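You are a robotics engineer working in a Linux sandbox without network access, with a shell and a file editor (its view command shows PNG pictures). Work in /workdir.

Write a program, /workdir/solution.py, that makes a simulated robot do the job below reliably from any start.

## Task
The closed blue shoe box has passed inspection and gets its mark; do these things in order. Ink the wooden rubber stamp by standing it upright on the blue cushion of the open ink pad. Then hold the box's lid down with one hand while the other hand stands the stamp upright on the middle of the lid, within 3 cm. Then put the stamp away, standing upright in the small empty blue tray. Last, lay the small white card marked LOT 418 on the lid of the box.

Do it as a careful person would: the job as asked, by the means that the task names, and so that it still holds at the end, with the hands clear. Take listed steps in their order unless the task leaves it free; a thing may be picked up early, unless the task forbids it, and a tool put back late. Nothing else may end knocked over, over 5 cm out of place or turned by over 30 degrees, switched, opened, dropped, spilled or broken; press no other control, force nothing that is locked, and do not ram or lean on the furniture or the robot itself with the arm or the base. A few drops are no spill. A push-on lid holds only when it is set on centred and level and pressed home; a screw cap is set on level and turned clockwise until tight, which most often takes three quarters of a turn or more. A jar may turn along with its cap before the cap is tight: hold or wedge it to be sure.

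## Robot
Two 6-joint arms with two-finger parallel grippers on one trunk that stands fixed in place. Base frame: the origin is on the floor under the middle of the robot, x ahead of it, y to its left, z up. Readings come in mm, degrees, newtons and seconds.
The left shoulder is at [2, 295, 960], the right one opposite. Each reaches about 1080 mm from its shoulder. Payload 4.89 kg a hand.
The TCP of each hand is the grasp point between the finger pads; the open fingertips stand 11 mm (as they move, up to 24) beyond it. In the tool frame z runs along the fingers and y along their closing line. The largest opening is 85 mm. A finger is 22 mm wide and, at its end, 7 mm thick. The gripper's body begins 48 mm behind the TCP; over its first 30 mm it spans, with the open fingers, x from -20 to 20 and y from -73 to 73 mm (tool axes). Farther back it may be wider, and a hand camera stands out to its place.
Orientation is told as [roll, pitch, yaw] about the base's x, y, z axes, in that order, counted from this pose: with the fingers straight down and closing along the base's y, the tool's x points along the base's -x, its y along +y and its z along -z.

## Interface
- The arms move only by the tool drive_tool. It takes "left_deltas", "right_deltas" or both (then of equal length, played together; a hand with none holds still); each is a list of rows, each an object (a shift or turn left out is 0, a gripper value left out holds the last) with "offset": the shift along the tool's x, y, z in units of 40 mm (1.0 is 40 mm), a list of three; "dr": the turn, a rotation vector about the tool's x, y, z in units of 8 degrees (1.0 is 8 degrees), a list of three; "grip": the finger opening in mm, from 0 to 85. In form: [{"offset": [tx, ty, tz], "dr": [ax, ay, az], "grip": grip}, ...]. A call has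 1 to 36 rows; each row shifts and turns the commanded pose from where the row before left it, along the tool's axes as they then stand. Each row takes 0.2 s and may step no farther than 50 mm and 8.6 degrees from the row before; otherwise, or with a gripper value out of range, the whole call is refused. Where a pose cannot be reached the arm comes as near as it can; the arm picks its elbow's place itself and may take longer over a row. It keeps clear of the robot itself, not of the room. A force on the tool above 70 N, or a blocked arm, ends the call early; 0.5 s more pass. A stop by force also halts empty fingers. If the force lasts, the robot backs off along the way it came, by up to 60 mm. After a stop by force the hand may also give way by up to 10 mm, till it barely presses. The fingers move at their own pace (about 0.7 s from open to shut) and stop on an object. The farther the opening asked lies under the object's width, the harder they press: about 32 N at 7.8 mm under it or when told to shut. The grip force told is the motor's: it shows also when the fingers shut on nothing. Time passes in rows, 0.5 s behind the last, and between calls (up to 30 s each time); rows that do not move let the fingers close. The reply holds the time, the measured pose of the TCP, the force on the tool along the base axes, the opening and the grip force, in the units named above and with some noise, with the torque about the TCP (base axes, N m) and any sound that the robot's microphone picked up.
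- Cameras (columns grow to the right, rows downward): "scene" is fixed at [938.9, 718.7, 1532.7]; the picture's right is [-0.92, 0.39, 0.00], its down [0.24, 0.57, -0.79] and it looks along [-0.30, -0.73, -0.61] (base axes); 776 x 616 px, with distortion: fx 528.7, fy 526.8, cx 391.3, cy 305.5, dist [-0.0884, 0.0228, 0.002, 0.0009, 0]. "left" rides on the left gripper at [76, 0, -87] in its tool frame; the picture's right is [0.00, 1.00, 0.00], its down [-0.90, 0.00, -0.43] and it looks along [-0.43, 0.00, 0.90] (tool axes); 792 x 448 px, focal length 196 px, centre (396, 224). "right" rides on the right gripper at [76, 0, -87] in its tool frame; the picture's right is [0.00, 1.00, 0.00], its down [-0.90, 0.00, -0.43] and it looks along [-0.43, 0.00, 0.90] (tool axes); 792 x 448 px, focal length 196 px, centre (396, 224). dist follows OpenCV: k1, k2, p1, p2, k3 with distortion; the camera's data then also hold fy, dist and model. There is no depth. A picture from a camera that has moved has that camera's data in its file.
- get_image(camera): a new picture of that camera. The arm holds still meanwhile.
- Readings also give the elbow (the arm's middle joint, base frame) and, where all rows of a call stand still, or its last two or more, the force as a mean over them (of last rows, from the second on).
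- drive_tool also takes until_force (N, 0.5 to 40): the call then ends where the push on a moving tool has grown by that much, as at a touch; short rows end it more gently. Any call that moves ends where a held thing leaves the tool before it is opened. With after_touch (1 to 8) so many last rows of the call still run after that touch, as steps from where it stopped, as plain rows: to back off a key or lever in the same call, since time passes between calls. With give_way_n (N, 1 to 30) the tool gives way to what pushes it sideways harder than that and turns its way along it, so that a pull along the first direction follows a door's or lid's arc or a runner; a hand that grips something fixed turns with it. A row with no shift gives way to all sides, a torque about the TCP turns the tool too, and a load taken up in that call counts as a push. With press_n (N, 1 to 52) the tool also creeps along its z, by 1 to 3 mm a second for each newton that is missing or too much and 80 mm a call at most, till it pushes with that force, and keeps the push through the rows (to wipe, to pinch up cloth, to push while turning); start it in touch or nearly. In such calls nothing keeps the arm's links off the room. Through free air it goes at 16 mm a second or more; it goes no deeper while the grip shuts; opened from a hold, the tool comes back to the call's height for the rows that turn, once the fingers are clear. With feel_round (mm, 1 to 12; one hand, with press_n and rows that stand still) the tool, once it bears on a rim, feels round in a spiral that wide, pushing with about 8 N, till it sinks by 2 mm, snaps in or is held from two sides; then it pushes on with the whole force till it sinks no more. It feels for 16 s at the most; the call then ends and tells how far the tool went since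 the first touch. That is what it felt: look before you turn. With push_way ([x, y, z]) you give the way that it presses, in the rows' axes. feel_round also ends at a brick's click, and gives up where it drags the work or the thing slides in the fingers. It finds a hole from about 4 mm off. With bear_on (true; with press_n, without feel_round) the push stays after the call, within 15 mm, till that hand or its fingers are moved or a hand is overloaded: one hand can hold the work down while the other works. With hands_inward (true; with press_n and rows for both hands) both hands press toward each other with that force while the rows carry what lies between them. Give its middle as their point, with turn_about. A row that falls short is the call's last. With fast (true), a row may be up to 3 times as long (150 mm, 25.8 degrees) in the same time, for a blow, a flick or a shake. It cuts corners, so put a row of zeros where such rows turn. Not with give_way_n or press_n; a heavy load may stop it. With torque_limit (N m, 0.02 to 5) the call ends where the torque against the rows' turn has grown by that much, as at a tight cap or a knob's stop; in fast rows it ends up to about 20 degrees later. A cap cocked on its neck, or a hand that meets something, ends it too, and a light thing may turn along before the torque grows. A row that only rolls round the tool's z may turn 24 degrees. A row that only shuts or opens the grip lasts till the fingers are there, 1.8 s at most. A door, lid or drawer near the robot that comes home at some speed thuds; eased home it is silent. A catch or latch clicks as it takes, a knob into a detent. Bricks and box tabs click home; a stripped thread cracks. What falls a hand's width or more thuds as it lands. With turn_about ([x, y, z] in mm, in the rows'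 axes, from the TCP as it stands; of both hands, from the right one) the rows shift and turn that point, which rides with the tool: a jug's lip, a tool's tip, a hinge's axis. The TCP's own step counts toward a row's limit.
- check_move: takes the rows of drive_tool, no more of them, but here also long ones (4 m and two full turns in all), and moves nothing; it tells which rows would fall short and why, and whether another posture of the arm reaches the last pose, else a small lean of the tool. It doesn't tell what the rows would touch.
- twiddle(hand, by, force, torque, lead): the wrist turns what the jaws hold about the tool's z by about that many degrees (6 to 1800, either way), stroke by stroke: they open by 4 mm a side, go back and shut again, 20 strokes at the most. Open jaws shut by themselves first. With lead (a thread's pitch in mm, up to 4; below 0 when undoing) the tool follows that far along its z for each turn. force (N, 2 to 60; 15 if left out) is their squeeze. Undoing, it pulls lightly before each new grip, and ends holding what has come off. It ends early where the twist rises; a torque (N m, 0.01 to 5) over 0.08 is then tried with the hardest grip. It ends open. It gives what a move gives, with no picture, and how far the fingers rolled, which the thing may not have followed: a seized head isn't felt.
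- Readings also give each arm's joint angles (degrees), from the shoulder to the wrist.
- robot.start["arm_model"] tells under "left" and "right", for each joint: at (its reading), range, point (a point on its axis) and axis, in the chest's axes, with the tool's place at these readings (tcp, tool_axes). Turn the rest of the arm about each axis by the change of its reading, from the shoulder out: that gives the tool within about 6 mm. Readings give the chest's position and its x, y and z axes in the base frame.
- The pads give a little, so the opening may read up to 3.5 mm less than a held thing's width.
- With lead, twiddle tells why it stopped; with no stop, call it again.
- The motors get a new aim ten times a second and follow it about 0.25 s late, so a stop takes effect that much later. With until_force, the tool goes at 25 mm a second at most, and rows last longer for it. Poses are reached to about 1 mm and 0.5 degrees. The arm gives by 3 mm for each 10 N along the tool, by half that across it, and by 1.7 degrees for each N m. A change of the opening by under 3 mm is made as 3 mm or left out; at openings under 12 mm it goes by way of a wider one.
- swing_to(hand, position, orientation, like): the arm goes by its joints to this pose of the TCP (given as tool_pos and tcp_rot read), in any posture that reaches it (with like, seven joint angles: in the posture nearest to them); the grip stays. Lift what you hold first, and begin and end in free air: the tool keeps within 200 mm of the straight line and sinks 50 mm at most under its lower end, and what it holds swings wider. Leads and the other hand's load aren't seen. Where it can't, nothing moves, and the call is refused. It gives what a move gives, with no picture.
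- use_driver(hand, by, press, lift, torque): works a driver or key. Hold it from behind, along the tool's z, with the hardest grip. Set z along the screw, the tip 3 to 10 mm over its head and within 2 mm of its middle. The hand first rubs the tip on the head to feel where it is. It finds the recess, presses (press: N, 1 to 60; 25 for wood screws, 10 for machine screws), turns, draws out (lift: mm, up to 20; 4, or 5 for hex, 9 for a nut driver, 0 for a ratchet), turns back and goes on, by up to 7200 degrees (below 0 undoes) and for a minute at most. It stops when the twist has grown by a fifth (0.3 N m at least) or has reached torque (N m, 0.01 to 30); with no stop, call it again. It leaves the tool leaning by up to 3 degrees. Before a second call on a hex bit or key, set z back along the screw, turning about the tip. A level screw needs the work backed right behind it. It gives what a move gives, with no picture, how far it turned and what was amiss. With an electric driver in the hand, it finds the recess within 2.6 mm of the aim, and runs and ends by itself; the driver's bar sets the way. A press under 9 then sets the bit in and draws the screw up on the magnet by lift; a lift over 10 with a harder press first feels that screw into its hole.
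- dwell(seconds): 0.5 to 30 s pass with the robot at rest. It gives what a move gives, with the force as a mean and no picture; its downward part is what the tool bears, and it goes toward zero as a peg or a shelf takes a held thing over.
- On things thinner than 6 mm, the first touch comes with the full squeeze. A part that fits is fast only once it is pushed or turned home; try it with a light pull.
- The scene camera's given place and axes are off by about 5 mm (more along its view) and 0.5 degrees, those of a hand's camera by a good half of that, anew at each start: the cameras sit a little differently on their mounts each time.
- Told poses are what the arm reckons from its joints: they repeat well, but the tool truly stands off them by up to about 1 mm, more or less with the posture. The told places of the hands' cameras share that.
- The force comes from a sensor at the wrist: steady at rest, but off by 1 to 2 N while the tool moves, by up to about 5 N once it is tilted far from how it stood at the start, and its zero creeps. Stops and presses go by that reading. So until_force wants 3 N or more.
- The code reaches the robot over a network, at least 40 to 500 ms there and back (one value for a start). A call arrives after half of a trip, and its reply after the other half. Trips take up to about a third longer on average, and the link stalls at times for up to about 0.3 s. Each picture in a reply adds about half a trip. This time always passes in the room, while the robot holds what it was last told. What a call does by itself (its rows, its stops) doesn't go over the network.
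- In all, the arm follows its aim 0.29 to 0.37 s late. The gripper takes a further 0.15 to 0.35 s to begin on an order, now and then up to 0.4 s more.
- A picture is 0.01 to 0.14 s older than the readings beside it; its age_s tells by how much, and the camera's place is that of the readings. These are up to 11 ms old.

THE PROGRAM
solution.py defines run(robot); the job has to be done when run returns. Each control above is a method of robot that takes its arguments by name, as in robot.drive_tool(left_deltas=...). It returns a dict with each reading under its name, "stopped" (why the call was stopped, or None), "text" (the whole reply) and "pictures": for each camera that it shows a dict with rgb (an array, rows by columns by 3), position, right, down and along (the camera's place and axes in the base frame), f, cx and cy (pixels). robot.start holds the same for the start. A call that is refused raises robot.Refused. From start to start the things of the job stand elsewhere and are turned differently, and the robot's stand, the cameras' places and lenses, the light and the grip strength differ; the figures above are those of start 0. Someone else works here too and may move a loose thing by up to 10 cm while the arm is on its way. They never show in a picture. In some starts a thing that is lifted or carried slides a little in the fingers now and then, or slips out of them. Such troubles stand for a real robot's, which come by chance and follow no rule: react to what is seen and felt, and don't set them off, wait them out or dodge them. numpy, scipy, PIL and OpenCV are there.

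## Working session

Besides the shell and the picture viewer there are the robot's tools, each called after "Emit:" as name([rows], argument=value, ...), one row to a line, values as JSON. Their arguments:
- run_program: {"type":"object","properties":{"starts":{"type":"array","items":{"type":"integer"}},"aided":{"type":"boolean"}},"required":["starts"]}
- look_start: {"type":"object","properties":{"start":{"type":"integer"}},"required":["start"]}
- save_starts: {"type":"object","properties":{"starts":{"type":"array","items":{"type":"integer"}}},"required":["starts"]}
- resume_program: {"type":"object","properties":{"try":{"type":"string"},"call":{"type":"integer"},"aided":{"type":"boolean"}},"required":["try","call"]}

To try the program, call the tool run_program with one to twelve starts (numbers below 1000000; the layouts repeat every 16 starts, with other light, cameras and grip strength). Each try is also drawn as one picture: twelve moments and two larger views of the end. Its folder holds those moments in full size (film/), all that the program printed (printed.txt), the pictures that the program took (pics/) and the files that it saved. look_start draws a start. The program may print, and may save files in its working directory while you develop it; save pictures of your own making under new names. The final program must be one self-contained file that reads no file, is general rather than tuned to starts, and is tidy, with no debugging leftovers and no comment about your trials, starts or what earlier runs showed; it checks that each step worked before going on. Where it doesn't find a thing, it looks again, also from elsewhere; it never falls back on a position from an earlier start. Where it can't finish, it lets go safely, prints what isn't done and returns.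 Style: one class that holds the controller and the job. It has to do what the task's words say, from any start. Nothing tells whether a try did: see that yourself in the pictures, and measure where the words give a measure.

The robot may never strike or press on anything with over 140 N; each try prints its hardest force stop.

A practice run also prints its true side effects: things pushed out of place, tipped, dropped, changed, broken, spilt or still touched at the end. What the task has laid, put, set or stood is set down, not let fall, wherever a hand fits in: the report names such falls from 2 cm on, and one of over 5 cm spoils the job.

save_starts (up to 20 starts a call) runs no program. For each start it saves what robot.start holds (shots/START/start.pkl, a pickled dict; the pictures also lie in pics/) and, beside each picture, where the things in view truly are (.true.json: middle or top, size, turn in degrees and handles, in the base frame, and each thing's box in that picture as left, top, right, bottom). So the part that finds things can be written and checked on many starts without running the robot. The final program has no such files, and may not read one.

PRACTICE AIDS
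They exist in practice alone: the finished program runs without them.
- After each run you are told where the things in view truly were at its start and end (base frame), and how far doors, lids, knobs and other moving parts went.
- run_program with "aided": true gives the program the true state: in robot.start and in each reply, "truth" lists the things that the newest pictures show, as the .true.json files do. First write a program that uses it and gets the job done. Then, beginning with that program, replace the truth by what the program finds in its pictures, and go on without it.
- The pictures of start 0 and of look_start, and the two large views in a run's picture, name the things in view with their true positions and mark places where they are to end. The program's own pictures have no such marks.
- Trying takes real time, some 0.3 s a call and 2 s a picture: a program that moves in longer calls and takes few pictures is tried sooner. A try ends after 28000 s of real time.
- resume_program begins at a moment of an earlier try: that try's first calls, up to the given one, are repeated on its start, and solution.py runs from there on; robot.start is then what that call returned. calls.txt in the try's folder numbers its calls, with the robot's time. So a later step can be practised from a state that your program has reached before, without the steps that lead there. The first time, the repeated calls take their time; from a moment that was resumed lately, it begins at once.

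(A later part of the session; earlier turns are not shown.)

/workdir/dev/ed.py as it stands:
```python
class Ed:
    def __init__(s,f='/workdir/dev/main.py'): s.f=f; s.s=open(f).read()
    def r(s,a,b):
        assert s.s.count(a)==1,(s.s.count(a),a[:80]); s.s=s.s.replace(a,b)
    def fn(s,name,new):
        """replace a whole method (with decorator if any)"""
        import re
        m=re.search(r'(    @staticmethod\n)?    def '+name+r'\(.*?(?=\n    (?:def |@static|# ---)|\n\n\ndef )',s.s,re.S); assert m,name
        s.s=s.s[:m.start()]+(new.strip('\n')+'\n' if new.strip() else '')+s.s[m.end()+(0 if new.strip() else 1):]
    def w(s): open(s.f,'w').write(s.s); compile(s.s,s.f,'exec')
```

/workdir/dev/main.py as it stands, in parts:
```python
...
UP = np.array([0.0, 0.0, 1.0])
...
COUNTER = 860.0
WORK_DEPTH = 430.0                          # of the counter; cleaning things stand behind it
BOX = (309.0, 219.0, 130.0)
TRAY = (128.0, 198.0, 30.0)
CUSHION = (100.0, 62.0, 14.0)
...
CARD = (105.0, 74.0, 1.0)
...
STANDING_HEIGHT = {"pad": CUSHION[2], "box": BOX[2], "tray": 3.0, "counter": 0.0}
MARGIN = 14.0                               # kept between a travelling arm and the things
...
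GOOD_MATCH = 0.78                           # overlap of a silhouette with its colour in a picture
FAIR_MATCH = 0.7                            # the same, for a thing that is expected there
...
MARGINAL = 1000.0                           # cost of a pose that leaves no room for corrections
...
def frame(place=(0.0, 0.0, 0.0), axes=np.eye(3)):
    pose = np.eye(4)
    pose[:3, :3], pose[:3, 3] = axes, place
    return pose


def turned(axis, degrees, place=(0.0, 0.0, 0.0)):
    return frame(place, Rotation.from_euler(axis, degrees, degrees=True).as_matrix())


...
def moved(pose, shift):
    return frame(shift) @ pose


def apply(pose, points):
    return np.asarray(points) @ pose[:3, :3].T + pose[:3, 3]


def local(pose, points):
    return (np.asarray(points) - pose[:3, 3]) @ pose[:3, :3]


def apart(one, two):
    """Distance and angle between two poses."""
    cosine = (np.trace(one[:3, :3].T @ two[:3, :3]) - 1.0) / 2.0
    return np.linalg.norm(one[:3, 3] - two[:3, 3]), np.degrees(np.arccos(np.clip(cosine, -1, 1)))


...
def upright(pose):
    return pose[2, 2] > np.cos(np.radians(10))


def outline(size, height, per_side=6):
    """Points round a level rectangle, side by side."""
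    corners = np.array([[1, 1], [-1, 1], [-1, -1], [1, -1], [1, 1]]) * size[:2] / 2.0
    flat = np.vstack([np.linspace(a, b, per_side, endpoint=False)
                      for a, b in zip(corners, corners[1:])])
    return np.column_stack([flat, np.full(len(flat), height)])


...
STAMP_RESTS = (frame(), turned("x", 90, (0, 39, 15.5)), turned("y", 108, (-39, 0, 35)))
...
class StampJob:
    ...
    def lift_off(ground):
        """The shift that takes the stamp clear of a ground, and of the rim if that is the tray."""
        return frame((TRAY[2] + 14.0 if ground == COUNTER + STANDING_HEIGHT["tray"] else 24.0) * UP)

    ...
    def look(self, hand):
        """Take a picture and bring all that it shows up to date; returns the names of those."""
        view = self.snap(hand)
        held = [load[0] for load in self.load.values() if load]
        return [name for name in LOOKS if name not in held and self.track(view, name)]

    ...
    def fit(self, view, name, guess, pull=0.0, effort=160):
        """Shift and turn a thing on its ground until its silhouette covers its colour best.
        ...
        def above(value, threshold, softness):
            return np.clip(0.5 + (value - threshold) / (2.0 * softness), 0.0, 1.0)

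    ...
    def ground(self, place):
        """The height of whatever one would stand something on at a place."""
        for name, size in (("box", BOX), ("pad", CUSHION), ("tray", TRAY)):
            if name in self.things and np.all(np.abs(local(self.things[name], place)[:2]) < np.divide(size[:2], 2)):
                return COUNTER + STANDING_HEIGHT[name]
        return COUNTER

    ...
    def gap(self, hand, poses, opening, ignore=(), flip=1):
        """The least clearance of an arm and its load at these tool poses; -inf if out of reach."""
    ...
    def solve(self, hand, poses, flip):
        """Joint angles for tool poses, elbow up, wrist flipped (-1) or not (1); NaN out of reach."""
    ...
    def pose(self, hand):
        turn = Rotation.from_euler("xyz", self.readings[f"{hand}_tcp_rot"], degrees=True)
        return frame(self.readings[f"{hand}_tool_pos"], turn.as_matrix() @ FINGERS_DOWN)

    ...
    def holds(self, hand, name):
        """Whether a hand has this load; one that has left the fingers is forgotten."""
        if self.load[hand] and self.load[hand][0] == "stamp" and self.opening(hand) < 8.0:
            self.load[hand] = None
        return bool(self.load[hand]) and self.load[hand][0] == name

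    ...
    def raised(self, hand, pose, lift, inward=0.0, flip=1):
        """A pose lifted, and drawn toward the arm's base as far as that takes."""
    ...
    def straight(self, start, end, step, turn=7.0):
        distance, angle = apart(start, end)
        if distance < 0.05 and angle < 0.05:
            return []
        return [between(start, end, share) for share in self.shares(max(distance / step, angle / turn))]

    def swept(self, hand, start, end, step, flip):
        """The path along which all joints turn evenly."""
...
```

```bash
cd /workdir/dev; cp main.py main_c3.py; cat > /tmp/e.py <<'EOF'
import sys; sys.path.insert(0,'/workdir/dev')
from ed import Ed
e=Ed()
# laying on the counter
e.r('''            cost += np.inf if gap < 2 else MARGINAL if gap < 10 else 2.0 * max(0.0, 25.0 - gap)
''','''            cost += np.inf if gap < 2 else MARGINAL if gap < places.spare else 2.0 * max(0.0, 25.0 - gap)
''')
e.r('''        On the counter it may also be laid, knob toward the robot, to be taken anew. lift leads to
        the pose to come down from; shared weighs the room left for the other hand.
''','''        On the counter it may also be laid, knob toward the robot, to be taken anew. lift leads to
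        the pose to come down from; spare is the room wanted round the hand; shared weighs the room
        left for the other hand.
''')
e.r('''            lift=self.lift_off(COUNTER + STANDING_HEIGHT[target]),
''','''            lift=self.lift_off(COUNTER + STANDING_HEIGHT[target]),
            spare=2.0 if target == "counter" else 10.0,
''')
# leaning / raised lying stamp
e.r('''STAMP_BALLS = np.array(''','''STAMP_LEANING = turned("x", 56, (0, 32, 13))    # with its knob on the rim of the tray
STAMP_BALLS = np.array(''')
e.r('''        rests = STAMP_RESTS if name == "stamp" else [frame()]
''','''        rests = (*STAMP_RESTS, STAMP_LEANING) if name == "stamp" else [frame()]
''')
e.r('''            if name == "stamp" and (self.ground(place) != COUNTER + height or (height == 0 and depth > WORK_DEPTH)):
                continue
''','''            if name == "stamp" and not self.could_rest(rest, place, height):
                continue
''')
e.r('''        fits = [fit for fit in fits if fit.match > GOOD_MATCH and fit.seen > (0.85 if name == "stamp" else 0.55)]
        return max(fits, key=lambda fit: fit.match + 0.04 * fit.pose[2, 2]).pose if fits else None
''','''        fits = [fit for fit in fits if fit.match > (GOOD_MATCH if upright(fit.pose) else FAIR_MATCH)
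                and fit.seen > (0.85 if name == "stamp" else 0.55)]
        return max(fits, key=lambda fit: fit.match + 0.04 * upright(fit.pose)).pose if fits else None

    def could_rest(self, rest, place, height):
        """Whether the stamp can be at a place in this attitude, on a ground of this height."""
        if rest is STAMP_LEANING and not self.is_over("tray", TRAY, place, 40.0):
            return False
        in_reach = height > 0 or local(self.counter, place)[0] < WORK_DEPTH
        return in_reach and self.ground(place) == COUNTER + height
''')
e.r('''            if name in self.things and np.all(np.abs(local(self.things[name], place)[:2]) < np.divide(size[:2], 2)):
                return COUNTER + STANDING_HEIGHT[name]
        return COUNTER
''','''            if self.is_over(name, size, place):
                return COUNTER + STANDING_HEIGHT[name]
        return COUNTER

    def is_over(self, name, size, points, slack=0.0):
        """Whether points lie within the outline of a known thing, seen from above."""
        return name in self.things and np.all(
            np.abs(local(self.things[name], points)[..., :2]) < np.divide(size[:2], 2) + slack)
''')
e.r('''        for name, size in (("pad", np.add(CUSHION, 3)), ("tray", TRAY)):
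            if np.all(np.abs(local(self.things[name], foot))[:, :2] < np.divide(size[:2], 2)):
                return name
''','''        for name, size, slack in (("pad", CUSHION, 1.5), ("tray", TRAY, 0.0)):
            if self.is_over(name, size, foot, slack):
                return name
''')
e.r('''        corners = local(self.things["box"], apply(self.things["card"], outline(CARD, 0, 1)))
        return corners[:, 2].min() > BOX[2] - 5 and np.all(np.abs(corners[:, :2]) < np.divide(BOX[:2], 2))
''','''        corners = apply(self.things["card"], outline(CARD, 0, 1))
        return corners[:, 2].min() > COUNTER + BOX[2] - 5 and self.is_over("box", BOX, corners)
''')
# low carry
e.fn('route','''
    def route(self, hand, goal, flip):
        """The lowest free path to a pose: direct, or up, across and down. None if there is none."""
        start, opening = self.pose(hand), self.opening(hand)
        step = 22.0 if self.load[hand] else 40.0
        ends = [self.gap(hand, [pose], opening, flip=flip) for pose in (start, goal)]
        if not np.isfinite(ends[1]):
            return None

        def free(path):
            joints = self.solve(hand, np.array([start] + path), flip)
            return np.abs(np.diff(joints, axis=0)).max(initial=0.0) < 25.0 and (
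                not path or self.gap(hand, path, opening, flip=flip) > min(MARGIN, *ends) - 2.0)

        tops = [-np.inf] + [max(start[2, 3], goal[2, 3]) + lift for lift in (0, 25, 60, 110, 170, 240)]
        for inward, top in product((0.0, 100.0, 200.0), tops):
            over = [self.raised(hand, pose, max(0.0, top - pose[2, 3]), inward, flip) for pose in (start, goal)]
            for across in (self.straight(*over, step), self.swept(hand, *over, step, flip)):
                if across is None:
                    continue
                path = self.straight(start, over[0], step) + across + self.straight(over[1], goal, step)
                if free(path):
                    lower = self.lowered([start] + path, step) if self.holds(hand, "stamp") else ()
                    return next(filter(free, lower), path)
        return None

    def lowered(self, way, step):
        """Paths like a way, but with a stretch of it down at the height of its lower end; longest first."""
        order = 1 if way[0][2, 3] < way[-1][2, 3] else -1
        way = way[::order]
        low = [moved(pose, (way[0][2, 3] - pose[2, 3]) * UP) for pose in way]
        for stop in range(len(way) - 1, 0, -1) if way[-1][2, 3] > way[0][2, 3] + 40.0 else ():
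            stretch = low[:1] + [pose for before, pose in zip(low, low[1:stop]) if max(apart(before, pose)) > 0.1]
            yield (stretch + self.straight(stretch[-1], way[stop], step) + way[stop + 1:])[::order][1:]
''')
e.w()
EOF
./py /tmp/e.py; cat sim.py | head -120; cat simlie.py
```

```text
"""Kinematic stand-in: perception = truth + noise; tests planning only."""
from off import *
import main, io, contextlib
class Refused(Exception): pass
class Robot:
    Refused=Refused
    def __init__(s,st): s.start=st; s.job=None; s.calls=0; s.rows=0; s.mingap=(1e9,''); s.press={}
    def set(s,h,T,flip,op=None):
        j=s.job; q=j.solve(h,T,flip)
        if not np.isfinite(q).all(): raise AssertionError(f'UNREACHABLE {h} {T[:3,3].round()}')
        r={h+'_tool_pos':T[:3,3].tolist(),h+'_tcp_rot':Rotation.from_matrix(T[:3,:3]@FINGERS_DOWN).as_euler('xyz',degrees=True).tolist(),h+'_joint angles':np.insert(q,2,0).tolist()}
        j.readings.update(r)
    def drive_tool(s,left_deltas=None,right_deltas=None,until_force=None,press_n=None,bear_on=False,**k):
        j=s.job; h='left' if left_deltas else 'right'; rows=left_deltas or right_deltas; s.calls+=1; s.rows+=len(rows); stop=None
        assert len(rows)<=36
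        j.readings[h+'_wrist_force']=[0,0,8.*bear_on]
        for r in rows:
            o=np.array(r.get('offset',(0,0,0)))*40.; d=np.array(r.get('dr',(0,0,0)))*8.
            assert np.linalg.norm(o)<=50 and np.linalg.norm(d)<=8.6,('ROW',o,d)
            T0=j.pose(h); T=T0@frame(o,Rotation.from_rotvec(d,degrees=True).as_matrix())
            s.set(h,T,j.flip(h))
            if 'grip' in r: j.fingers(h,r['grip'])
            if press_n and not bear_on and not j.held[h] and j.touching_card(T0): j.true['card']=moved(j.true['card'],(T[:3,3]-T0[:3,3])*(1,1,0))
            if j.held[h]: j.true[j.held[h][0]]=T@j.held[h][1]
            if until_force and j.contact(h): stop='as much as was asked'; break
            g=j.ball_gap(j.current_balls('left'),frame(),j.current_balls('right'))
            if g<s.mingap[0]: s.mingap=(round(g),'arms')
        return {'stopped':stop}
    def dwell(s,seconds): return {'stopped':None}
    def swing_to(s,hand,position,orientation,like):
        s.calls+=1; s.set(hand,frame(position,Rotation.from_euler('xyz',orientation,degrees=True).as_matrix()@FINGERS_DOWN),1 if like[5]>0 else -1); return {'stopped':None}
EDGE={}
def world(s):
    j,t=job_start(s)
    if s not in EDGE: j.survey(); EDGE[s]=j.counter
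    P=lambda n,k,dy=0: turned('z',t[n]['yaw']+dy,(*t[n][k][:2],860.))
    tr=t['sachet tray']
    W={'box':P('box lid','centre'),'tray':P('sachet tray','top'),'pad':P('ink pad','top'),'stamp':P('rubber stamp','centre'),'card':P('inspection card','centre')}
    W['detector']=frame((EDGE[s][0,3]+257,DET[s],860.))
    return j.robot.start,W,EDGE[s]
DET=json.load(open('/workdir/dev/det.json'))
class Sim(StampJob):
    def __init__(s,st,W,edge,rng,noise=2.):
        r=Robot(st); super().__init__(r); r.job=s; s.true=dict(W); s.counter=edge; s.rng=rng; s.noise=noise; s.held=dict.fromkeys(HANDS); s.events=[]; s.hook=None
    def seen(s,n): 
        T=s.true[n]; p=T[:3,3]; return frame(p+np.append(s.rng.normal(0,s.noise,2),0))@turned('z',s.rng.normal(0,.7))@frame(-p)@T
    def look(s,hand):
        if s.hook: s.hook(s)
        names=[n for n in LOOKS if not any(l and l[0]==n for l in s.load.values())]
        for n in names: s.things[n]=s.seen(n)
        return names
    def snap(s,c): return None
    def sees_held_card(s,hand,watcher): return bool(s.held[hand])
    def see_card(s,hand):
        if s.hook: s.hook(s)
        c=apply(s.pose(hand),CAMERA); p=s.true['card'][:3,3]; d=np.linalg.norm(p-c); r=(p-c)/d; rt=r@s.pose(hand)[:3,:3]
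        if rt@(-.43,0,.9)<.7 or c[2]<p[2]+60: return False
        s.things['card']=s.seen('card')
        if d<170: s.events.append('OWN'); return True
        sight=np.column_stack([p-np.linspace(70,d,8)[:,None]*r,np.full(8,10.)])
        return d<480 and s.ball_gap(sight,frame(),s.current_balls(OTHER[hand]))>0 and s.room_gap(sight,('counter',))>0
    def search_card(s,v): return s.seen('card')
    def true_ground(s,p):
        keep=s.things; s.things=s.true; g=s.ground(p); s.things=keep; return g
    def fingers(s,h,g):
        T=s.pose(h); op=g
        if g>5 and s.held[h]:
            n=s.held[h][0]; s.held[h]=None; X=s.true[n]; z=s.true_ground(X[:3,3]); s.true[n]=turned('z',yaw_of(X),(*X[:2,3],z)) if n=='card' or X[2,2]>.8 else X; s.events.append(f'{h[0]}:{n[0]}@{z-860:.0f}'+'L'*int(n=='stamp' and X[2,2]<.8))
        elif g==0:
            if np.linalg.norm(apply(s.true['stamp'],KNOB)-T[:3,3])<25: s.held[h]='stamp',np.linalg.inv(T)@s.true['stamp']; op=30.6
            elif s.flip(h)<0 and np.linalg.norm(s.true['card'][:3,3]-T[:3,3])<90: s.held[h]='card',np.linalg.inv(T)@s.true['card']; op=.3
        s.readings[h+'_opening']=op
    def touching_card(s,T): return np.linalg.norm(apply(T,TIP*UP)-s.true['card'][:3,3])<35
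    def contact(s,h):
        T=s.pose(h)
        if s.held[h] and s.held[h][0]=='stamp': X=s.true['stamp']; return min(apply(X,outline(BLOCK,0,1))[:,2].min(),apply(X,KNOB)[2]-15.5)<=s.true_ground(X[:3,3])+1
        if s.opening(h)>40: return False
        if s.flip(h)<0: return not s.held[h] and local(s.counter,apply(T,TIP*UP))[0]>0
        p=apply(T,[(-11,0,TIP),(11,0,TIP)]); p=p[p[:,2].argmin()]; return p[2]<=s.true_ground(p)+1
def go(s,W=None,seed=0,hook=None,verbose=False):
    st,W0,edge=world(s); j=Sim(st,W or W0,edge,np.random.default_rng(seed)); j.hook=hook; buf=io.StringIO(); t0=time.time()
    with contextlib.redirect_stdout(buf):
        try: j.run()
        except AssertionError as e: print('ASSERT',e)
    L=buf.getvalue().strip().split('\n'); bad=[l for l in L if not l.startswith('done')]
    ok=sum(l.startswith('done') for l in L)==4 and not any('ASSERT' in l for l in L)
    u=[]; [u.append(b) for b in bad if b not in u]
    return ok,f"{'OK  ' if ok else 'FAIL'} {s} {j.robot.calls}c {j.robot.rows}r gap{j.robot.mingap[0]} {time.time()-t0:.0f}s {' '.join(j.events)} {len(bad)} "+' | '.join(b[:90] for b in u[:3]),j
if __name__=='__main__':
    from multiprocessing import Pool
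    def f(s): return go(s,seed=s)[1]
    with Pool(2) as p:
        for r in p.imap(f,[int(a) for a in sys.argv[1:]] or range(16)): print(r,flush=True)
from sim import *
def setup(k):
    rng=np.random.default_rng(k); s=k%16; st,W,edge=world(s); W=dict(W); j=Sim(st,W,edge,rng); j.things={n:W[n] for n in('box','tray','pad','detector')}
    kind=['free','free','tray','padlid','lid','bybox'][k%6 if k<1000 else 0] 
    for _ in range(5000):
        rest=STAMP_RESTS[1 if rng.random()<.8 else 2]
        if kind in('free','bybox'): p=apply(edge,(rng.uniform(40,400),rng.uniform(-150,400),0))
        elif kind=='tray': p=apply(W['tray'],(rng.uniform(-45,45),rng.uniform(-80,80),3))
        elif kind=='lid': p=apply(W['box'],(rng.uniform(-120,120),rng.uniform(-80,80),130))
        else: p=apply(W['pad'],(rng.uniform(-70,70),rng.uniform(75,130)*rng.choice((-1,1)),2))
        T=turned('z',rng.uniform(0,360),p)@rest; B=j.placed(T,STAMP_BALLS)
        g=j.room_gap(B,('counter','hollow'))
        if kind=='tray' and g>-1 or kind=='lid' or kind=='padlid' and j.room_gap(B,('counter','hollow','rim'))>0: break
        if kind=='free' and j.room_gap(B,('counter',))>0 : break
        if kind=='bybox' and j.room_gap(B,('counter',))>0 and j.room_gap(B,('counter','hollow','pad','detector','back'))<25: break
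    W['stamp']=T; return s,W,T,kind,j
def case(k):
    s,W,T,kind,j=setup(k)
    ok,txt,_=go(s,W,k); return ok,f"{k} {kind} {apply(T,KNOB).round().astype(int).tolist()} ax{np.degrees(np.arctan2(T[1,2],T[0,2])):.0f} {'end' if T[2,2]<-.1 else ''} "+txt
if __name__=='__main__':
    from multiprocessing import Pool
    ks=[int(a) for a in sys.argv[1:]] or range(72)
    with Pool(2) as p:
        R=p.map(case,ks,1)
    for ok,t in R:
        if not ok or 'L ' in t or len(ks)<20: print(t[:260])
    print(sum(r[0] for r in R),len(R))
```

```bash
cd /workdir/dev; time ./py sim.py; time ./py simlie.py 3 20 51 62 63 66
```

```text
OK   0 90c 834r gap52 6s l:s@14 l:s@130 r:s@3 r:c@130 0 
OK   1 79c 715r gap32 5s l:s@14 l:s@130 l:s@3 r:c@130 0 
OK   2 75c 650r gap42 6s l:s@14 l:s@130 l:s@3 r:c@130 0 
OK   3 81c 726r gap61 3s r:s@14 r:s@130 r:s@3 r:c@130 0 
OK   4 91c 819r gap28 6s l:s@14 r:s@130 l:s@3 r:c@130 1 putting the stamp away: the stamp is not where it was seen
OK   5 86c 759r gap33 7s l:s@14 l:s@130 l:s@3 r:c@130 1 putting the stamp away: the stamp is not where it was seen
OK   6 83c 760r gap51 4s l:s@14 r:s@130 l:s@3 r:c@130 0 
OK   7 100c 814r gap61 7s l:s@14 r:s@130 l:s@3 r:c@130 3 putting the stamp away: the stamp is not where it was seen
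OK   8 87c 784r gap46 6s l:s@14 l:s@130 r:s@3 r:c@130 1 inking the stamp: the stamp is not where it was seen
OK   9 81c 739r gap43 4s l:s@14 r:s@130 l:s@3 r:c@130 0 
OK   10 85c 778r gap52 5s l:s@14 l:s@130 l:s@3 r:c@130 0 
OK   11 79c 670r gap32 6s l:s@14 l:s@130 l:s@3 r:c@130 0 
OK   12 82c 810r gap45 4s l:s@14 r:s@130 r:s@3 r:c@130 0 
OK   13 79c 711r gap48 4s l:s@14 l:s@130 l:s@3 r:c@130 0 
OK   14 76c 663r gap63 5s l:s@14 l:s@130 l:s@3 r:c@130 0 
OK   15 82c 758r gap34 5s l:s@14 l:s@130 l:s@3 r:c@130 0 
3 padlid [1037, 72, 878] ax-56  OK   3 126c 1200r gap36 54s l:s@0L r:s@0 l:s@14 r:s@130 r:s@3 r:c@130 4 inking the stamp: the stamp is not where it was seen | inking the stamp: no grip on the stamp is in reach | putting the stamp away: the stamp is not where i
20 tray [990, 277, 878] ax7  OK   4 108c 1007r gap30 8s l:s@0L l:s@0 r:s@14 r:s@130 l:s@3 r:c@130 0 
51 padlid [849, -34, 878] ax-77 end OK   3 112c 1072r gap35 9s l:s@0L l:s@0 r:s@14 r:s@130 r:s@3 r:c@130 1 inking the stamp: the stamp is not where it was seen
62 tray [1048, 342, 878] ax14  OK   14 100c 947r gap48 8s l:s@0L l:s@0 l:s@14 l:s@130 l:s@3 r:c@130 0 
63 padlid [972, 184, 878] ax-18  OK   15 104c 1017r gap38 10s l:s@0L l:s@0 l:s@14 l:s@130 l:s@3 r:c@130 0 
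66 free [899, -12, 876] ax30  OK   2 108c 970r gap42 13s r:s@0L r:s@0 l:s@14 l:s@130 l:s@3 r:c@130 1 inking the stamp: the stamp is not where it was seen
6 6
real	0m46.687s
user	1m27.877s
sys	0m0.156s

real	0m54.787s
user	1m43.926s
sys	0m0.105s
```

```bash
cd /workdir/dev; cat stampeval.py; cat stampv.py; cat off.py; cat lieview.py; ls ../runs | head -80
```

```text
"""search + track of the stamp on all saved hand views, against the truth"""
import sys, importlib
from stampv import *
import off
from multiprocessing import Pool
def job(f,old):
    j,t,cam,rgb=job_pkl(f)
    if old:
        import main_before_stamp as m; k=m.StampJob(j.robot); k.things,k.counter,k.load=j.things,j.counter,j.load; j=k
    return j,t,cam,rgb
def one(a):
    f,old=a
    d=pickle.load(open(f,'rb'))
    if 'scene' in f or d['counter'] is None or 'rubber stamp' not in d['truth'] or any(d['load'].values()) or 'box' not in d['things']: return None
    j,t,cam,rgb=job(f,old); v=j.snap(cam); T=true_stamp(t); j.things.pop('stamp',None)
    fresh='rubber stamp' in d['fresh']; dist=np.linalg.norm(T[:3,3]-v.place)
    def e(P): 
        if P is None: return None
        return (float(np.linalg.norm(apply(P,KNOB)-apply(T,KNOB))),float(np.degrees(np.arccos(np.clip(P[:3,2]@T[:3,2],-1,1)))),float(np.degrees(np.arccos(min(1,abs(P[:3,0]@T[:3,0]))))),apply(P,KNOB).round().tolist())
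    t0=time.time(); S=j.search(v,'stamp'); dt=time.time()-t0; j.f1,j.f2=getattr(j,'dbgfits',[]),getattr(j,'dbgfits2',[])
    fit=j.fit(v,'stamp',T,pull=1.0)
    j.things['stamp']=T; ok=j.track(v,'stamp')
    return dict(f=f,fresh=fresh,dist=dist,up=T[2,2]>.95,S=e(S),K=e(j.things['stamp']) if ok else None,match=fit.match,seen=fit.seen,dt=dt,m1=[round(x.match,2) for x in getattr(j,'f1',[])[:1]],m2=[round(x.match,2) for x in getattr(j,'f2',[])[:1]],P=e(j.f2[0].pose) if getattr(j,'f2',0) else None,key=(f.split('/')[-2],tuple(t['rubber stamp']['centre'])))
if __name__=='__main__':
    old=sys.argv[1]=='old'
    fs=[f for p in sys.argv[2:] for f in sorted(glob.glob(f'../runs/{p}*/c*.pkl'))]
    fs=[f for f in fs if int(f.split('/c')[-1][:3])<(175 if '011' in f else 95)]
    with Pool(2) as p: R=[r for r in p.map(one,[(f,old) for f in fs],4) if r]
    pickle.dump(R,open('/tmp/se.pkl','wb'))
    for up in (True,False):
        for lo,hi in ((0,150),(150,260),(260,500)):
            A=[r for r in R if r['up']==up and lo<r['dist']<hi and r['seen']>(.85 if lo else .25) and r['fresh']]
            if not A: continue
            s=f"up{int(up)} {lo}-{hi} n{len(A)} match p5/50 {np.percentile([r['match'] for r in A],[5,50]).round(2)}"
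            for k in 'SK':
                E=np.array([r[k][:3] for r in A if r[k]]).reshape(-1,3)
                if len(E): s+=f" | {k} {len(E)} knob{np.percentile(E[:,0],[50,95,100]).round().astype(int)} axis{np.percentile(E[:,1],[50,95,100]).round().astype(int)} x{np.percentile(E[:,2],[50,95]).round().astype(int)}"
            print(s)
    print('time',np.mean([r['dt'] for r in R]).round(2),'n',len(R))
    F=[(r['f'][8:-4],int(r['dist']),r['S'][3],round(r['S'][0]),r['m1'],r['m2']) for r in R if r['S'] and r['S'][0]>30 and r['fresh']]; F=[(*x[:4],float(x[4][0])) for x in F]; print('false',len(F),*F[:30],sep="\n")
from off import *
import glob
def true_stamp(t):
    s=t['rubber stamp']; c=np.array(s['centre'],float)
    if s.get('tilt',0)<8 or 'handles' not in s: return turned('z',s['yaw'],c-39*UP)
    h=np.array(s['handles'][0])-c; tl=np.radians(s['tilt']); z=np.append(np.sin(tl)*h[:2]/np.hypot(*h[:2]),np.cos(tl))
    a=np.radians(s['yaw']); d=np.array([np.cos(a),np.sin(a),0]); n=np.cross(UP,d)
    if abs(z@d)<0.15: 
        z[:2]=np.sin(tl)*n[:2]*np.sign(z@n) if abs(np.cos(tl))<0.12 else z[:2]
    x=np.cross(z,n) if abs(np.cos(tl))>0.12 else d-z*(z@d); x/=np.linalg.norm(x); x*=np.sign(x@d)
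    return frame(c-39*z,np.column_stack([x,np.cross(z,x),z]))
def rectify(j,v,rgb,T,half=50,step=.25):
    g=lattice(half,step); p=j.project(v,apply(T,g)).astype(np.float32); return cv2.remap(rgb,p[...,0],p[...,1],cv2.INTER_CUBIC)
import sys, pickle, time, json, numpy as np, cv2
sys.path.insert(0,'/workdir/dev')
from main import *
import kin
NAMES={'box':'box lid','tray':'sachet tray','pad':'ink pad','stamp':'rubber stamp','card':'inspection card'}
class Fake:
    Refused=KeyError
    def __init__(s,start): s.start=start; s.pics=start.get('pictures',{})
    def get_image(s,camera): return {'pictures':s.pics}
S0=pickle.load(open('/workdir/shots/0/start.pkl','rb'))
def job_start(s):
    st=pickle.load(open(f'/workdir/shots/{s}/start.pkl','rb')); return StampJob(Fake(st)),kin.truth(s)
def job_pkl(f):
    d=pickle.load(open(f,'rb')); pic=dict(d['pic']); cam=d.get('cam') or f.split('_')[-1][:-4]
    if pic['rgb'].ndim<3: pic['rgb']=cv2.imdecode(pic['rgb'],1)
    st=dict(S0); st.update(d['st']); st['pictures']={cam:pic}; j=StampJob(Fake(st))
    j.things=dict(d.get('things',{})); j.counter=d.get('counter'); j.load=dict(d.get('load',j.load))
    return j,d['truth'],cam,pic['rgb']
def err(T,n,truth):
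    if T is None: return f'{n}:None'
    t=truth.get(NAMES.get(n))
    if not t: return f'{n}:{T[:2,3].round()},{yaw_of(T):.0f}'
    c=apply(T,(0,0,39 if n=='stamp' else 0)); tc=np.array(t.get('top',t.get('centre')))
    return f"{n}:({c[0]-tc[0]:.0f},{c[1]-tc[1]:.0f},{(yaw_of(T)-t.get('yaw',0)+90)%180-90:.0f}d)"+('LYING' if T[2,2]<.9 else '')
def overlay(j,view,rgb,things=None):
    im=rgb.copy(); im[np.isfinite(view.arms)]=im[np.isfinite(view.arms)]//2+np.uint8([50,0,0])
    for n,T in (things or j.things).items():
        if n=='card':
            cv2.polylines(im,[np.int32(j.project(view,apply(T,outline(CARD,0,1))))],True,(255,0,255)); continue
        m=j.draw(np.zeros(im.shape[:2],np.uint8),view,n,T); cv2.drawContours(im,cv2.findContours(m,cv2.RETR_LIST,cv2.CHAIN_APPROX_NONE)[0],-1,(255,255,0))
    if j.counter is not None:
        p=j.project(view,apply(j.counter,np.linspace((0,-600,0),(0,600,0),30))); cv2.polylines(im,[np.int32(p[p[:,0]>-5000])],False,(0,255,255))
    return im
def colours(view): return np.uint8(255*np.dstack([view.colours[c] for c in('wood','green','blue')]))
def save(img,f='/tmp/m.png'): cv2.imwrite(f,img[...,::-1])
from stampv import *
from stampeval import job
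rows=[]
for run,lo,hi in [(a.split(':')[0],*map(int,a.split(':')[1:])) for a in sys.argv[1:]]:
    A=[]
    for f in sorted(glob.glob(f'../runs/{run}/c*.pkl')):
        if 'scene' in f or not lo<=int(f.split('/c')[-1][:3])<=hi: continue
        d=pickle.load(open(f,'rb'))
        if 'rubber stamp' in d['fresh'] and not any(d['load'].values()): A.append((np.linalg.norm(np.array(d['pic']['position'])-d['truth']['rubber stamp']['centre']),f,d['truth']['rubber stamp']))
    A.sort(key=lambda a:a[0]); ims=[]; print(run,{k:v for k,v in A[0][2].items() if k in('centre','tilt','handles','foot_top_z')})
    for dist,f,_ in A[:8]:
        j,t,cam,rgb=job(f,False); v=j.snap(cam); T=true_stamp(t); j.things.pop('stamp',None)
        fits=[]; ff=j.fit
        def spy(*a,**k): r=ff(*a,**k); fits.append(r); return r
        j.fit=spy; S=j.search(v,'stamp')
        fits=[x for x in fits if np.linalg.norm(x.pose[:3,3]-T[:3,3])<90]; fit=max(fits,key=lambda x:x.match) if fits else None
        px=j.project(v,apply(T,(0,0,39))); rad=int(196*70/((apply(T,(0,0,39))@v.matrix[2,:3]+v.matrix[2,3]))); z=95/rad
        crop=np.array([[z,0,95-z*px[0]],[0,z,95-z*px[1]],[0,0,1]])
        im=cv2.warpAffine(rgb,crop[:2],(190,190),flags=cv2.INTER_CUBIC); w=cv2.warpAffine(v.colours['wood'],crop[:2],(190,190))
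        im[w>.5]=im[w>.5]//2+np.uint8((110,10,10))
        if fit:
            m=j.draw(np.zeros((190,190),np.uint8),SimpleNamespace(place=v.place,matrix=crop@v.matrix),'stamp',fit.pose)
            for lv,c in((1,(0,255,255)),(3,(255,255,0))): cv2.drawContours(im,cv2.findContours(np.uint8(m>=lv),cv2.RETR_LIST,cv2.CHAIN_APPROX_NONE)[0],-1,c)
        cv2.putText(im,f"{f.split('/c')[-1][:3]} {dist:.0f} "+(f"m{fit.match:.2f} s{fit.seen:.2f} e{np.linalg.norm(apply(fit.pose,KNOB)-apply(T,KNOB)):.0f}" if fit else '')+('+' if S is not None else ''),(2,12),0,.38,(255,255,255)); ims.append(im)
    rows.append(np.hstack(ims+[np.zeros((190,190,3),np.uint8)]*(8-len(ims))))
save(np.vstack(rows))
002_start0
003_start0
004_start0
005_start0
006_start1
006_start2
006_start3
006_start4
006_start5
006_start6
007_start10
007_start2
007_start3
007_start4
007_start6
007_start7
007_start8
007_start9
008_start10
008_start11
008_start12
008_start13
008_start14
008_start15
008_start4
008_start8
009_start13
009_start16
009_start17
009_start18
009_start19
009_start21
009_start22
009_start23
009_start25
009_start26
010_start19
010_start20
010_start24
010_start25
010_start27
010_start28
010_start29
010_start30
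010_start31
010_start32
011_start33
011_start34
011_start35
011_start36
011_start37
011_start38
011_start39
011_start40
012_start33
012_start35
012_start36
012_start37
012_start38
012_start39
012_start41
012_start42
```

```bash
cd /workdir/dev; sed -i 's/; F=\[(\*x\[:4\],float(x\[4\]\[0\])) for x in F\]; /; F=[x[:4] for x in F]; /' stampeval.py; time ./py stampeval.py new 012 010_start28 010_start29
```

```text
up1 150-260 n92 match p5/50 [0.91 0.95] | S 92 knob[2 6 8] axis[0 0 0] x[1 4] | K 92 knob[2 6 7] axis[0 0 0] x[1 3]
up1 260-500 n13 match p5/50 [0.85 0.94] | S 13 knob[ 4 14 17] axis[0 0 0] x[1 4] | K 13 knob[ 3 13 15] axis[0 0 0] x[1 4]
up0 0-150 n1 match p5/50 [0.88 0.88] | S 1 knob[4 4 4] axis[1 1 1] x[0 0] | K 1 knob[4 4 4] axis[0 0 0] x[0 0]
up0 150-260 n8 match p5/50 [0.77 0.8 ] | S 8 knob[7 9 9] axis[7 9 9] x[ 7 13] | K 8 knob[5 5 5] axis[2 4 5] x[0 3]
up0 260-500 n39 match p5/50 [0.69 0.77] | S 34 knob[ 6 13 14] axis[ 7 28 30] x[11 86] | K 38 knob[ 5 12 13] axis[ 5 28 30] x[ 2 86]
time 0.25 n 224
false
8
('012_start36/c071_right', 781, [892.0, -279.0, 1006.0], 509)
('012_start36/c094_right', 897, [939.0, 272.0, 879.0], 65)
('012_start38/c085_left', 473, [887.0, -275.0, 1006.0], 379)
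('012_start39/c090_left', 539, [1028.0, 309.0, 879.0], 75)
('012_start41/c039_left', 695, [733.0, -269.0, 1006.0], 63)
('012_start42/c080_right', 777, [971.0, -360.0, 1006.0], 465)
('010_start28/c091_right', 551, [664.0, 365.0, 911.0], 56)
('010_start28/c093_right', 551, [661.0, 314.0, 879.0], 48)
real	0m44.814s
user	1m27.960s
sys	0m0.793s
```

```bash
cd /workdir/dev; cat > /tmp/e.py <<'EOF'
import sys; sys.path.insert(0,'/workdir/dev')
from ed import Ed
e=Ed()
e.r('''        if hand:
            del self.things["stamp"]
            self.look(hand)
''','''        del self.things["stamp"]
        if hand:
            self.look(hand)
''')
e.w()
EOF
./py /tmp/e.py; cp main.py ../solution.py
```

```text
(no output)
```

Emit:
run_program(starts=[100,101,102,103,104,105,106,107,108,109])

```text
start 100: the program ran to its end; ended at 313 s after 127 calls; force stops 0; side effects: none; picture: runs/013_start100/film.png
truly, at the start (base frame, mm): rubber stamp middle [711.0, 104.0, 899.0], turned 0.0 degrees; ink pad top [818.0, 1.0, 874.0], turned -114.0 degrees; box lid middle [749.0, -276.0, 972.0], turned -168.0 degrees; sachet tray top [979.0, 254.0, 863.0], turned 19.0 degrees; inspection card middle [684.0, -39.0, 860.0], turned 115.0 degrees; shoe box middle [749.0, -276.0, 923.0], turned -168.0 degrees
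truly, at the end (base frame, mm): rubber stamp middle [977.0, 252.0, 903.0], turned 91.0 degrees; ink pad top [818.0, 1.0, 874.0], turned -114.0 degrees; box lid middle [749.0, -276.0, 972.0], turned -168.0 degrees; sachet tray top [979.0, 254.0, 863.0], turned 19.0 degrees; inspection card middle [746.0, -272.0, 990.0], turned 105.0 degrees; shoe box middle [749.0, -276.0, 923.0], turned -168.0 degrees
truly, parts that move: spray bottle trigger turns from 0 (shut) to 20 (open) degrees: -0 at the start, -0 to -0 on the way, -0 at the end; left bench cupboard door turns from 0 (shut) to 108 (open) degrees: 0 at the start, 0 to 0 on the way, 0 at the end
done: inking the stamp
done: stamping the lid
done: putting the stamp away
done: laying the card on the lid

start 101: the program ran to its end; ended at 320 s after 146 calls; force stops 0; side effects: none; picture: runs/013_start101/film.png
truly, at the start (base frame, mm): rubber stamp middle [808.0, 171.0, 899.0], turned 0.0 degrees; ink pad top [927.0, 135.0, 874.0], turned -177.0 degrees; box lid middle [750.0, -327.0, 972.0], turned 102.0 degrees; sachet tray top [1036.0, 319.0, 863.0], turned 45.0 degrees; inspection card middle [748.0, -23.0, 860.0], turned 56.0 degrees; shoe box middle [750.0, -327.0, 923.0], turned 102.0 degrees
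truly, at the end (base frame, mm): rubber stamp middle [1035.0, 319.0, 903.0], turned 9.0 degrees; ink pad top [927.0, 135.0, 874.0], turned -177.0 degrees; box lid middle [750.0, -328.0, 972.0], turned 102.0 degrees; sachet tray top [1036.0, 319.0, 863.0], turned 45.0 degrees; inspection card middle [746.0, -338.0, 990.0], turned 64.0 degrees; shoe box middle [750.0, -328.0, 923.0], turned 102.0 degrees
truly, parts that move: spray bottle trigger turns from 0 (shut) to 20 (open) degrees: -0 at the start, -0 to -0 on the way, -0 at the end; top packing bench drawer slides from 0 (shut) to 495 (open) mm: 0 at the start, 0 to 0 on the way, 0 at the end; second packing bench drawer slides from 0 (shut) to 495 (open) mm: 0 at the start, 0 to 0 on the way, 0 at the end; left bench cupboard door turns from 0 (shut) to 108 (open) degrees: 0 at the start, 0 to 0 on the way, 0 at the end
done: inking the stamp
stamping the lid: the box is not where it was seen
done: stamping the lid
done: putting the stamp away
done: laying the card on the lid

start 102: the program ran to its end; ended at 251 s after 119 calls; force stops 0; side effects: none; picture: runs/013_start102/film.png
truly, at the start (base frame, mm): rubber stamp middle [784.0, 163.0, 899.0], turned 0.0 degrees; ink pad top [899.0, 16.0, 874.0], turned -10.0 degrees; box lid middle [722.0, -229.0, 972.0], turned 27.0 degrees; sachet tray top [1013.0, 398.0, 863.0], turned 91.0 degrees; inspection card middle [730.0, 59.0, 860.0], turned -163.0 degrees
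truly, at the end (base frame, mm): rubber stamp middle [1014.0, 399.0, 903.0], turned 37.0 degrees; ink pad top [899.0, 16.0, 874.0], turned -10.0 degrees; box lid middle [722.0, -229.0, 972.0], turned 27.0 degrees; sachet tray top [1013.0, 398.0, 863.0], turned 91.0 degrees; inspection card middle [723.0, -227.0, 990.0], turned -176.0 degrees; shoe box middle [722.0, -229.0, 923.0], turned 27.0 degrees
truly, parts that move: spray bottle trigger turns from 0 (shut) to 20 (open) degrees: -0 at the start, -0 to -0 on the way, -0 at the end; left bench cupboard door turns from 0 (shut) to 108 (open) degrees: 0 at the start, 0 to 0 on the way, 0 at the end
done: inking the stamp
done: stamping the lid
done: putting the stamp away
done: laying the card on the lid

start 103: the program ran to its end; ended at 245 s after 118 calls; force stops 0; side effects: none; picture: runs/013_start103/film.png
truly, at the start (base frame, mm): rubber stamp middle [776.0, 102.0, 899.0], turned 0.0 degrees; ink pad top [888.0, 40.0, 874.0], turned -168.0 degrees; box lid middle [710.0, -366.0, 972.0], turned -136.0 degrees; sachet tray top [979.0, 275.0, 863.0], turned -17.0 degrees; inspection card middle [717.0, -91.0, 860.0], turned 160.0 degrees; shoe box middle [710.0, -366.0, 923.0], turned -136.0 degrees
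truly, at the end (base frame, mm): rubber stamp middle [976.0, 274.0, 903.0], turned 58.0 degrees; ink pad top [888.0, 40.0, 874.0], turned -167.0 degrees; box lid middle [710.0, -366.0, 972.0], turned -136.0 degrees; sachet tray top [979.0, 275.0, 863.0], turned -17.0 degrees; inspection card middle [712.0, -370.0, 990.0], turned 165.0 degrees; shoe box middle [710.0, -366.0, 923.0], turned -136.0 degrees
truly, parts that move: top packing bench drawer slides from 0 (shut) to 495 (open) mm: 0 at the start, 0 to 0 on the way, 0 at the end; spray bottle trigger turns from 0 (shut) to 20 (open) degrees: -0 at the start, -0 to -0 on the way, -0 at the end; second packing bench drawer slides from 0 (shut) to 495 (open) mm: 0 at the start, 0 to 0 on the way, 0 at the end; left bench cupboard door turns from 0 (shut) to 108 (open) degrees: 0 at the start, 0 to 0 on the way, 0 at the end
done: inking the stamp
done: stamping the lid
done: putting the stamp away
done: laying the card on the lid

start 104: the program ran to its end; ended at 245 s after 122 calls; force stops 0; side effects: none; picture: runs/013_start104/film.png
truly, at the start (base frame, mm): rubber stamp middle [723.0, 59.0, 899.0], turned 0.0 degrees; ink pad top [888.0, 15.0, 874.0], turned -121.0 degrees; box lid middle [799.0, -236.0, 972.0], turned 171.0 degrees; sachet tray top [776.0, 258.0, 863.0], turned 150.0 degrees; inspection card middle [630.0, -23.0, 860.0], turned 109.0 degrees; sachet tray middle [776.0, 258.0, 875.0], turned -120.0 degrees
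truly, at the end (base frame, mm): rubber stamp middle [776.0, 258.0, 903.0], turned 76.0 degrees; ink pad top [888.0, 15.0, 874.0], turned -121.0 degrees; box lid middle [799.0, -236.0, 972.0], turned 171.0 degrees; sachet tray top [776.0, 258.0, 863.0], turned 150.0 degrees; inspection card middle [798.0, -234.0, 990.0], turned 100.0 degrees; shoe box middle [799.0, -236.0, 923.0], turned 171.0 degrees; sachet tray middle [776.0, 258.0, 875.0], turned -120.0 degrees
truly, parts that move: spray bottle trigger turns from 0 (shut) to 20 (open) degrees: -0 at the start, -0 to -0 on the way, -0 at the end; left bench cupboard door turns from 0 (shut) to 108 (open) degrees: 0 at the start, 0 to 0 on the way, 0 at the end
done: inking the stamp
done: stamping the lid
done: putting the stamp away
done: laying the card on the lid

start 105: the program ran to its end; ended at 276 s after 126 calls; force stops 0; side effects: none; picture: runs/013_start105/film.png
truly, at the start (base frame, mm): rubber stamp middle [712.0, 118.0, 899.0], turned 0.0 degrees; ink pad top [837.0, 51.0, 874.0], turned -96.0 degrees; box lid middle [710.0, -260.0, 972.0], turned -120.0 degrees; sachet tray top [812.0, 357.0, 864.0], turned -21.0 degrees; inspection card middle [641.0, 235.0, 860.0], turned 98.0 degrees
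truly, at the end (base frame, mm): rubber stamp middle [810.0, 357.0, 904.0], turned -66.0 degrees; ink pad top [837.0, 51.0, 874.0], turned -96.0 degrees; box lid middle [710.0, -260.0, 972.0], turned -120.0 degrees; sachet tray top [812.0, 357.0, 864.0], turned -21.0 degrees; inspection card middle [711.0, -260.0, 990.0], turned 84.0 degrees; shoe box middle [710.0, -260.0, 923.0], turned -120.0 degrees
truly, parts that move: spray bottle trigger turns from 0 (shut) to 20 (open) degrees: -0 at the start, -0 to -0 on the way, -0 at the end; top packing bench drawer slides from 0 (shut) to 495 (open) mm: 0 at the start, 0 to 0 on the way, 0 at the end; left bench cupboard door turns from 0 (shut) to 108 (open) degrees: 0 at the start, 0 to 0 on the way, 0 at the end
done: inking the stamp
done: stamping the lid
done: putting the stamp away
done: laying the card on the lid

start 106: the program ran to its end; ended at 297 s after 139 calls; force stops 0; side effects: none; picture: runs/013_start106/film.png
truly, at the start (base frame, mm): rubber stamp middle [753.0, 262.0, 899.0], turned 0.0 degrees; ink pad top [970.0, 127.0, 874.0], turned 65.0 degrees; box lid middle [875.0, -250.0, 972.0], turned -101.0 degrees; sachet tray top [1024.0, 409.0, 863.0], turned -68.0 degrees; inspection card middle [787.0, 33.0, 860.0], turned 100.0 degrees
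truly, at the end (base frame, mm): rubber stamp middle [1023.0, 409.0, 903.0], turned 79.0 degrees; ink pad top [970.0, 127.0, 874.0], turned 65.0 degrees; box lid middle [875.0, -250.0, 972.0], turned -101.0 degrees; sachet tray top [1024.0, 409.0, 863.0], turned -68.0 degrees; inspection card middle [873.0, -244.0, 990.0], turned 99.0 degrees; shoe box middle [875.0, -250.0, 923.0], turned -101.0 degrees
truly, parts that move: spray bottle trigger turns from 0 (shut) to 20 (open) degrees: -0 at the start, -0 to -0 on the way, -0 at the end; left bench cupboard door turns from 0 (shut) to 108 (open) degrees: 0 at the start, 0 to 0 on the way, 0 at the end
done: inking the stamp
done: stamping the lid
done: putting the stamp away
laying the card on the lid: the card has moved
done: laying the card on the lid

start 107: the program ran to its end; ended at 244 s after 118 calls; force stops 0; side effects: none; picture: runs/013_start107/film.png
truly, at the start (base frame, mm): rubber stamp middle [683.0, 109.0, 899.0], turned 0.0 degrees; ink pad top [864.0, 29.0, 874.0], turned -51.0 degrees; box lid middle [746.0, -195.0, 972.0], turned -168.0 degrees; sachet tray top [888.0, 266.0, 863.0], turned -59.0 degrees; inspection card middle [652.0, 193.0, 860.0], turned -102.0 degrees
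truly, at the end (base frame, mm): rubber stamp middle [889.0, 268.0, 903.0], turned 153.0 degrees; ink pad top [864.0, 29.0, 874.0], turned -51.0 degrees; box lid middle [746.0, -195.0, 972.0], turned -168.0 degrees; sachet tray top [888.0, 266.0, 863.0], turned -59.0 degrees; inspection card middle [743.0, -199.0, 990.0], turned -112.0 degrees; shoe box middle [746.0, -195.0, 923.0], turned -168.0 degrees
truly, parts that move: spray bottle trigger turns from 0 (shut) to 20 (open) degrees: -0 at the start, -0 to -0 on the way, -0 at the end; top packing bench drawer slides from 0 (shut) to 495 (open) mm: 0 at the start, 0 to 0 on the way, 0 at the end; detector switch turns from 0 (shut) to 90 (open) degrees: 0 at the start, 0 to 0 on the way, 0 at the end
done: inking the stamp
done: stamping the lid
done: putting the stamp away
done: laying the card on the lid

start 108: the program ran to its end; ended at 273 s after 118 calls; force stops 0; side effects: none; picture: runs/013_start108/film.png
truly, at the start (base frame, mm): rubber stamp middle [721.0, 125.0, 899.0], turned 0.0 degrees; ink pad top [856.0, 0.0, 874.0], turned -112.0 degrees; box lid middle [772.0, -341.0, 972.0], turned -160.0 degrees; sachet tray top [655.0, 309.0, 863.0], turned -28.0 degrees; inspection card middle [677.0, -23.0, 860.0], turned 70.0 degrees
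truly, at the end (base frame, mm): rubber stamp middle [656.0, 304.0, 903.0], turned -103.0 degrees; ink pad top [856.0, 0.0, 874.0], turned -112.0 degrees; box lid middle [772.0, -341.0, 972.0], turned -160.0 degrees; sachet tray top [655.0, 309.0, 863.0], turned -29.0 degrees; inspection card middle [770.0, -350.0, 990.0], turned 71.0 degrees; shoe box middle [772.0, -341.0, 923.0], turned -160.0 degrees; sachet tray middle [655.0, 309.0, 875.0], turned 61.0 degrees
truly, parts that move: spray bottle trigger turns from 0 (shut) to 20 (open) degrees: -0 at the start, -0 to -0 on the way, -0 at the end; top packing bench drawer slides from 0 (shut) to 495 (open) mm: 0 at the start, 0 to 0 on the way, 0 at the end; left bench cupboard door turns from 0 (shut) to 108 (open) degrees: 0 at the start, 0 to 0 on the way, 0 at the end
done: inking the stamp
done: stamping the lid
done: putting the stamp away
done: laying the card on the lid

start 109: the program ran to its end; ended at 409 s after 179 calls; force stops 0; side effects: none; picture: runs/013_start109/film.png
truly, at the start (base frame, mm): rubber stamp middle [866.0, 168.0, 899.0], turned 0.0 degrees; ink pad top [925.0, 77.0, 874.0], turned -97.0 degrees; box lid middle [790.0, -232.0, 972.0], turned -118.0 degrees; sachet tray top [894.0, 316.0, 863.0], turned 114.0 degrees; inspection card middle [677.0, 103.0, 860.0], turned 88.0 degrees
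truly, at the end (base frame, mm): rubber stamp middle [894.0, 314.0, 903.0], turned 92.0 degrees; ink pad top [927.0, 75.0, 874.0], turned -96.0 degrees; box lid middle [790.0, -232.0, 972.0], turned -118.0 degrees; sachet tray top [894.0, 316.0, 863.0], turned 114.0 degrees; inspection card middle [792.0, -233.0, 990.0], turned 84.0 degrees; shoe box middle [790.0, -232.0, 923.0], turned -118.0 degrees
truly, parts that move: spray bottle trigger turns from 0 (shut) to 20 (open) degrees: -0 at the start, -0 to -0 on the way, -0 at the end; left bench cupboard door turns from 0 (shut) to 108 (open) degrees: 0 at the start, 0 to 0 on the way, 0 at the end
done: inking the stamp
done: stamping the lid
putting the stamp away: stopped in row 30 (left hand): the held thing left the tool; the commanded pose is now the measured one
putting the stamp away: stopped in row 5 (left hand): the held thing left the tool; the commanded pose is now the measured one
done: putting the stamp away
done: laying the card on the lid
```

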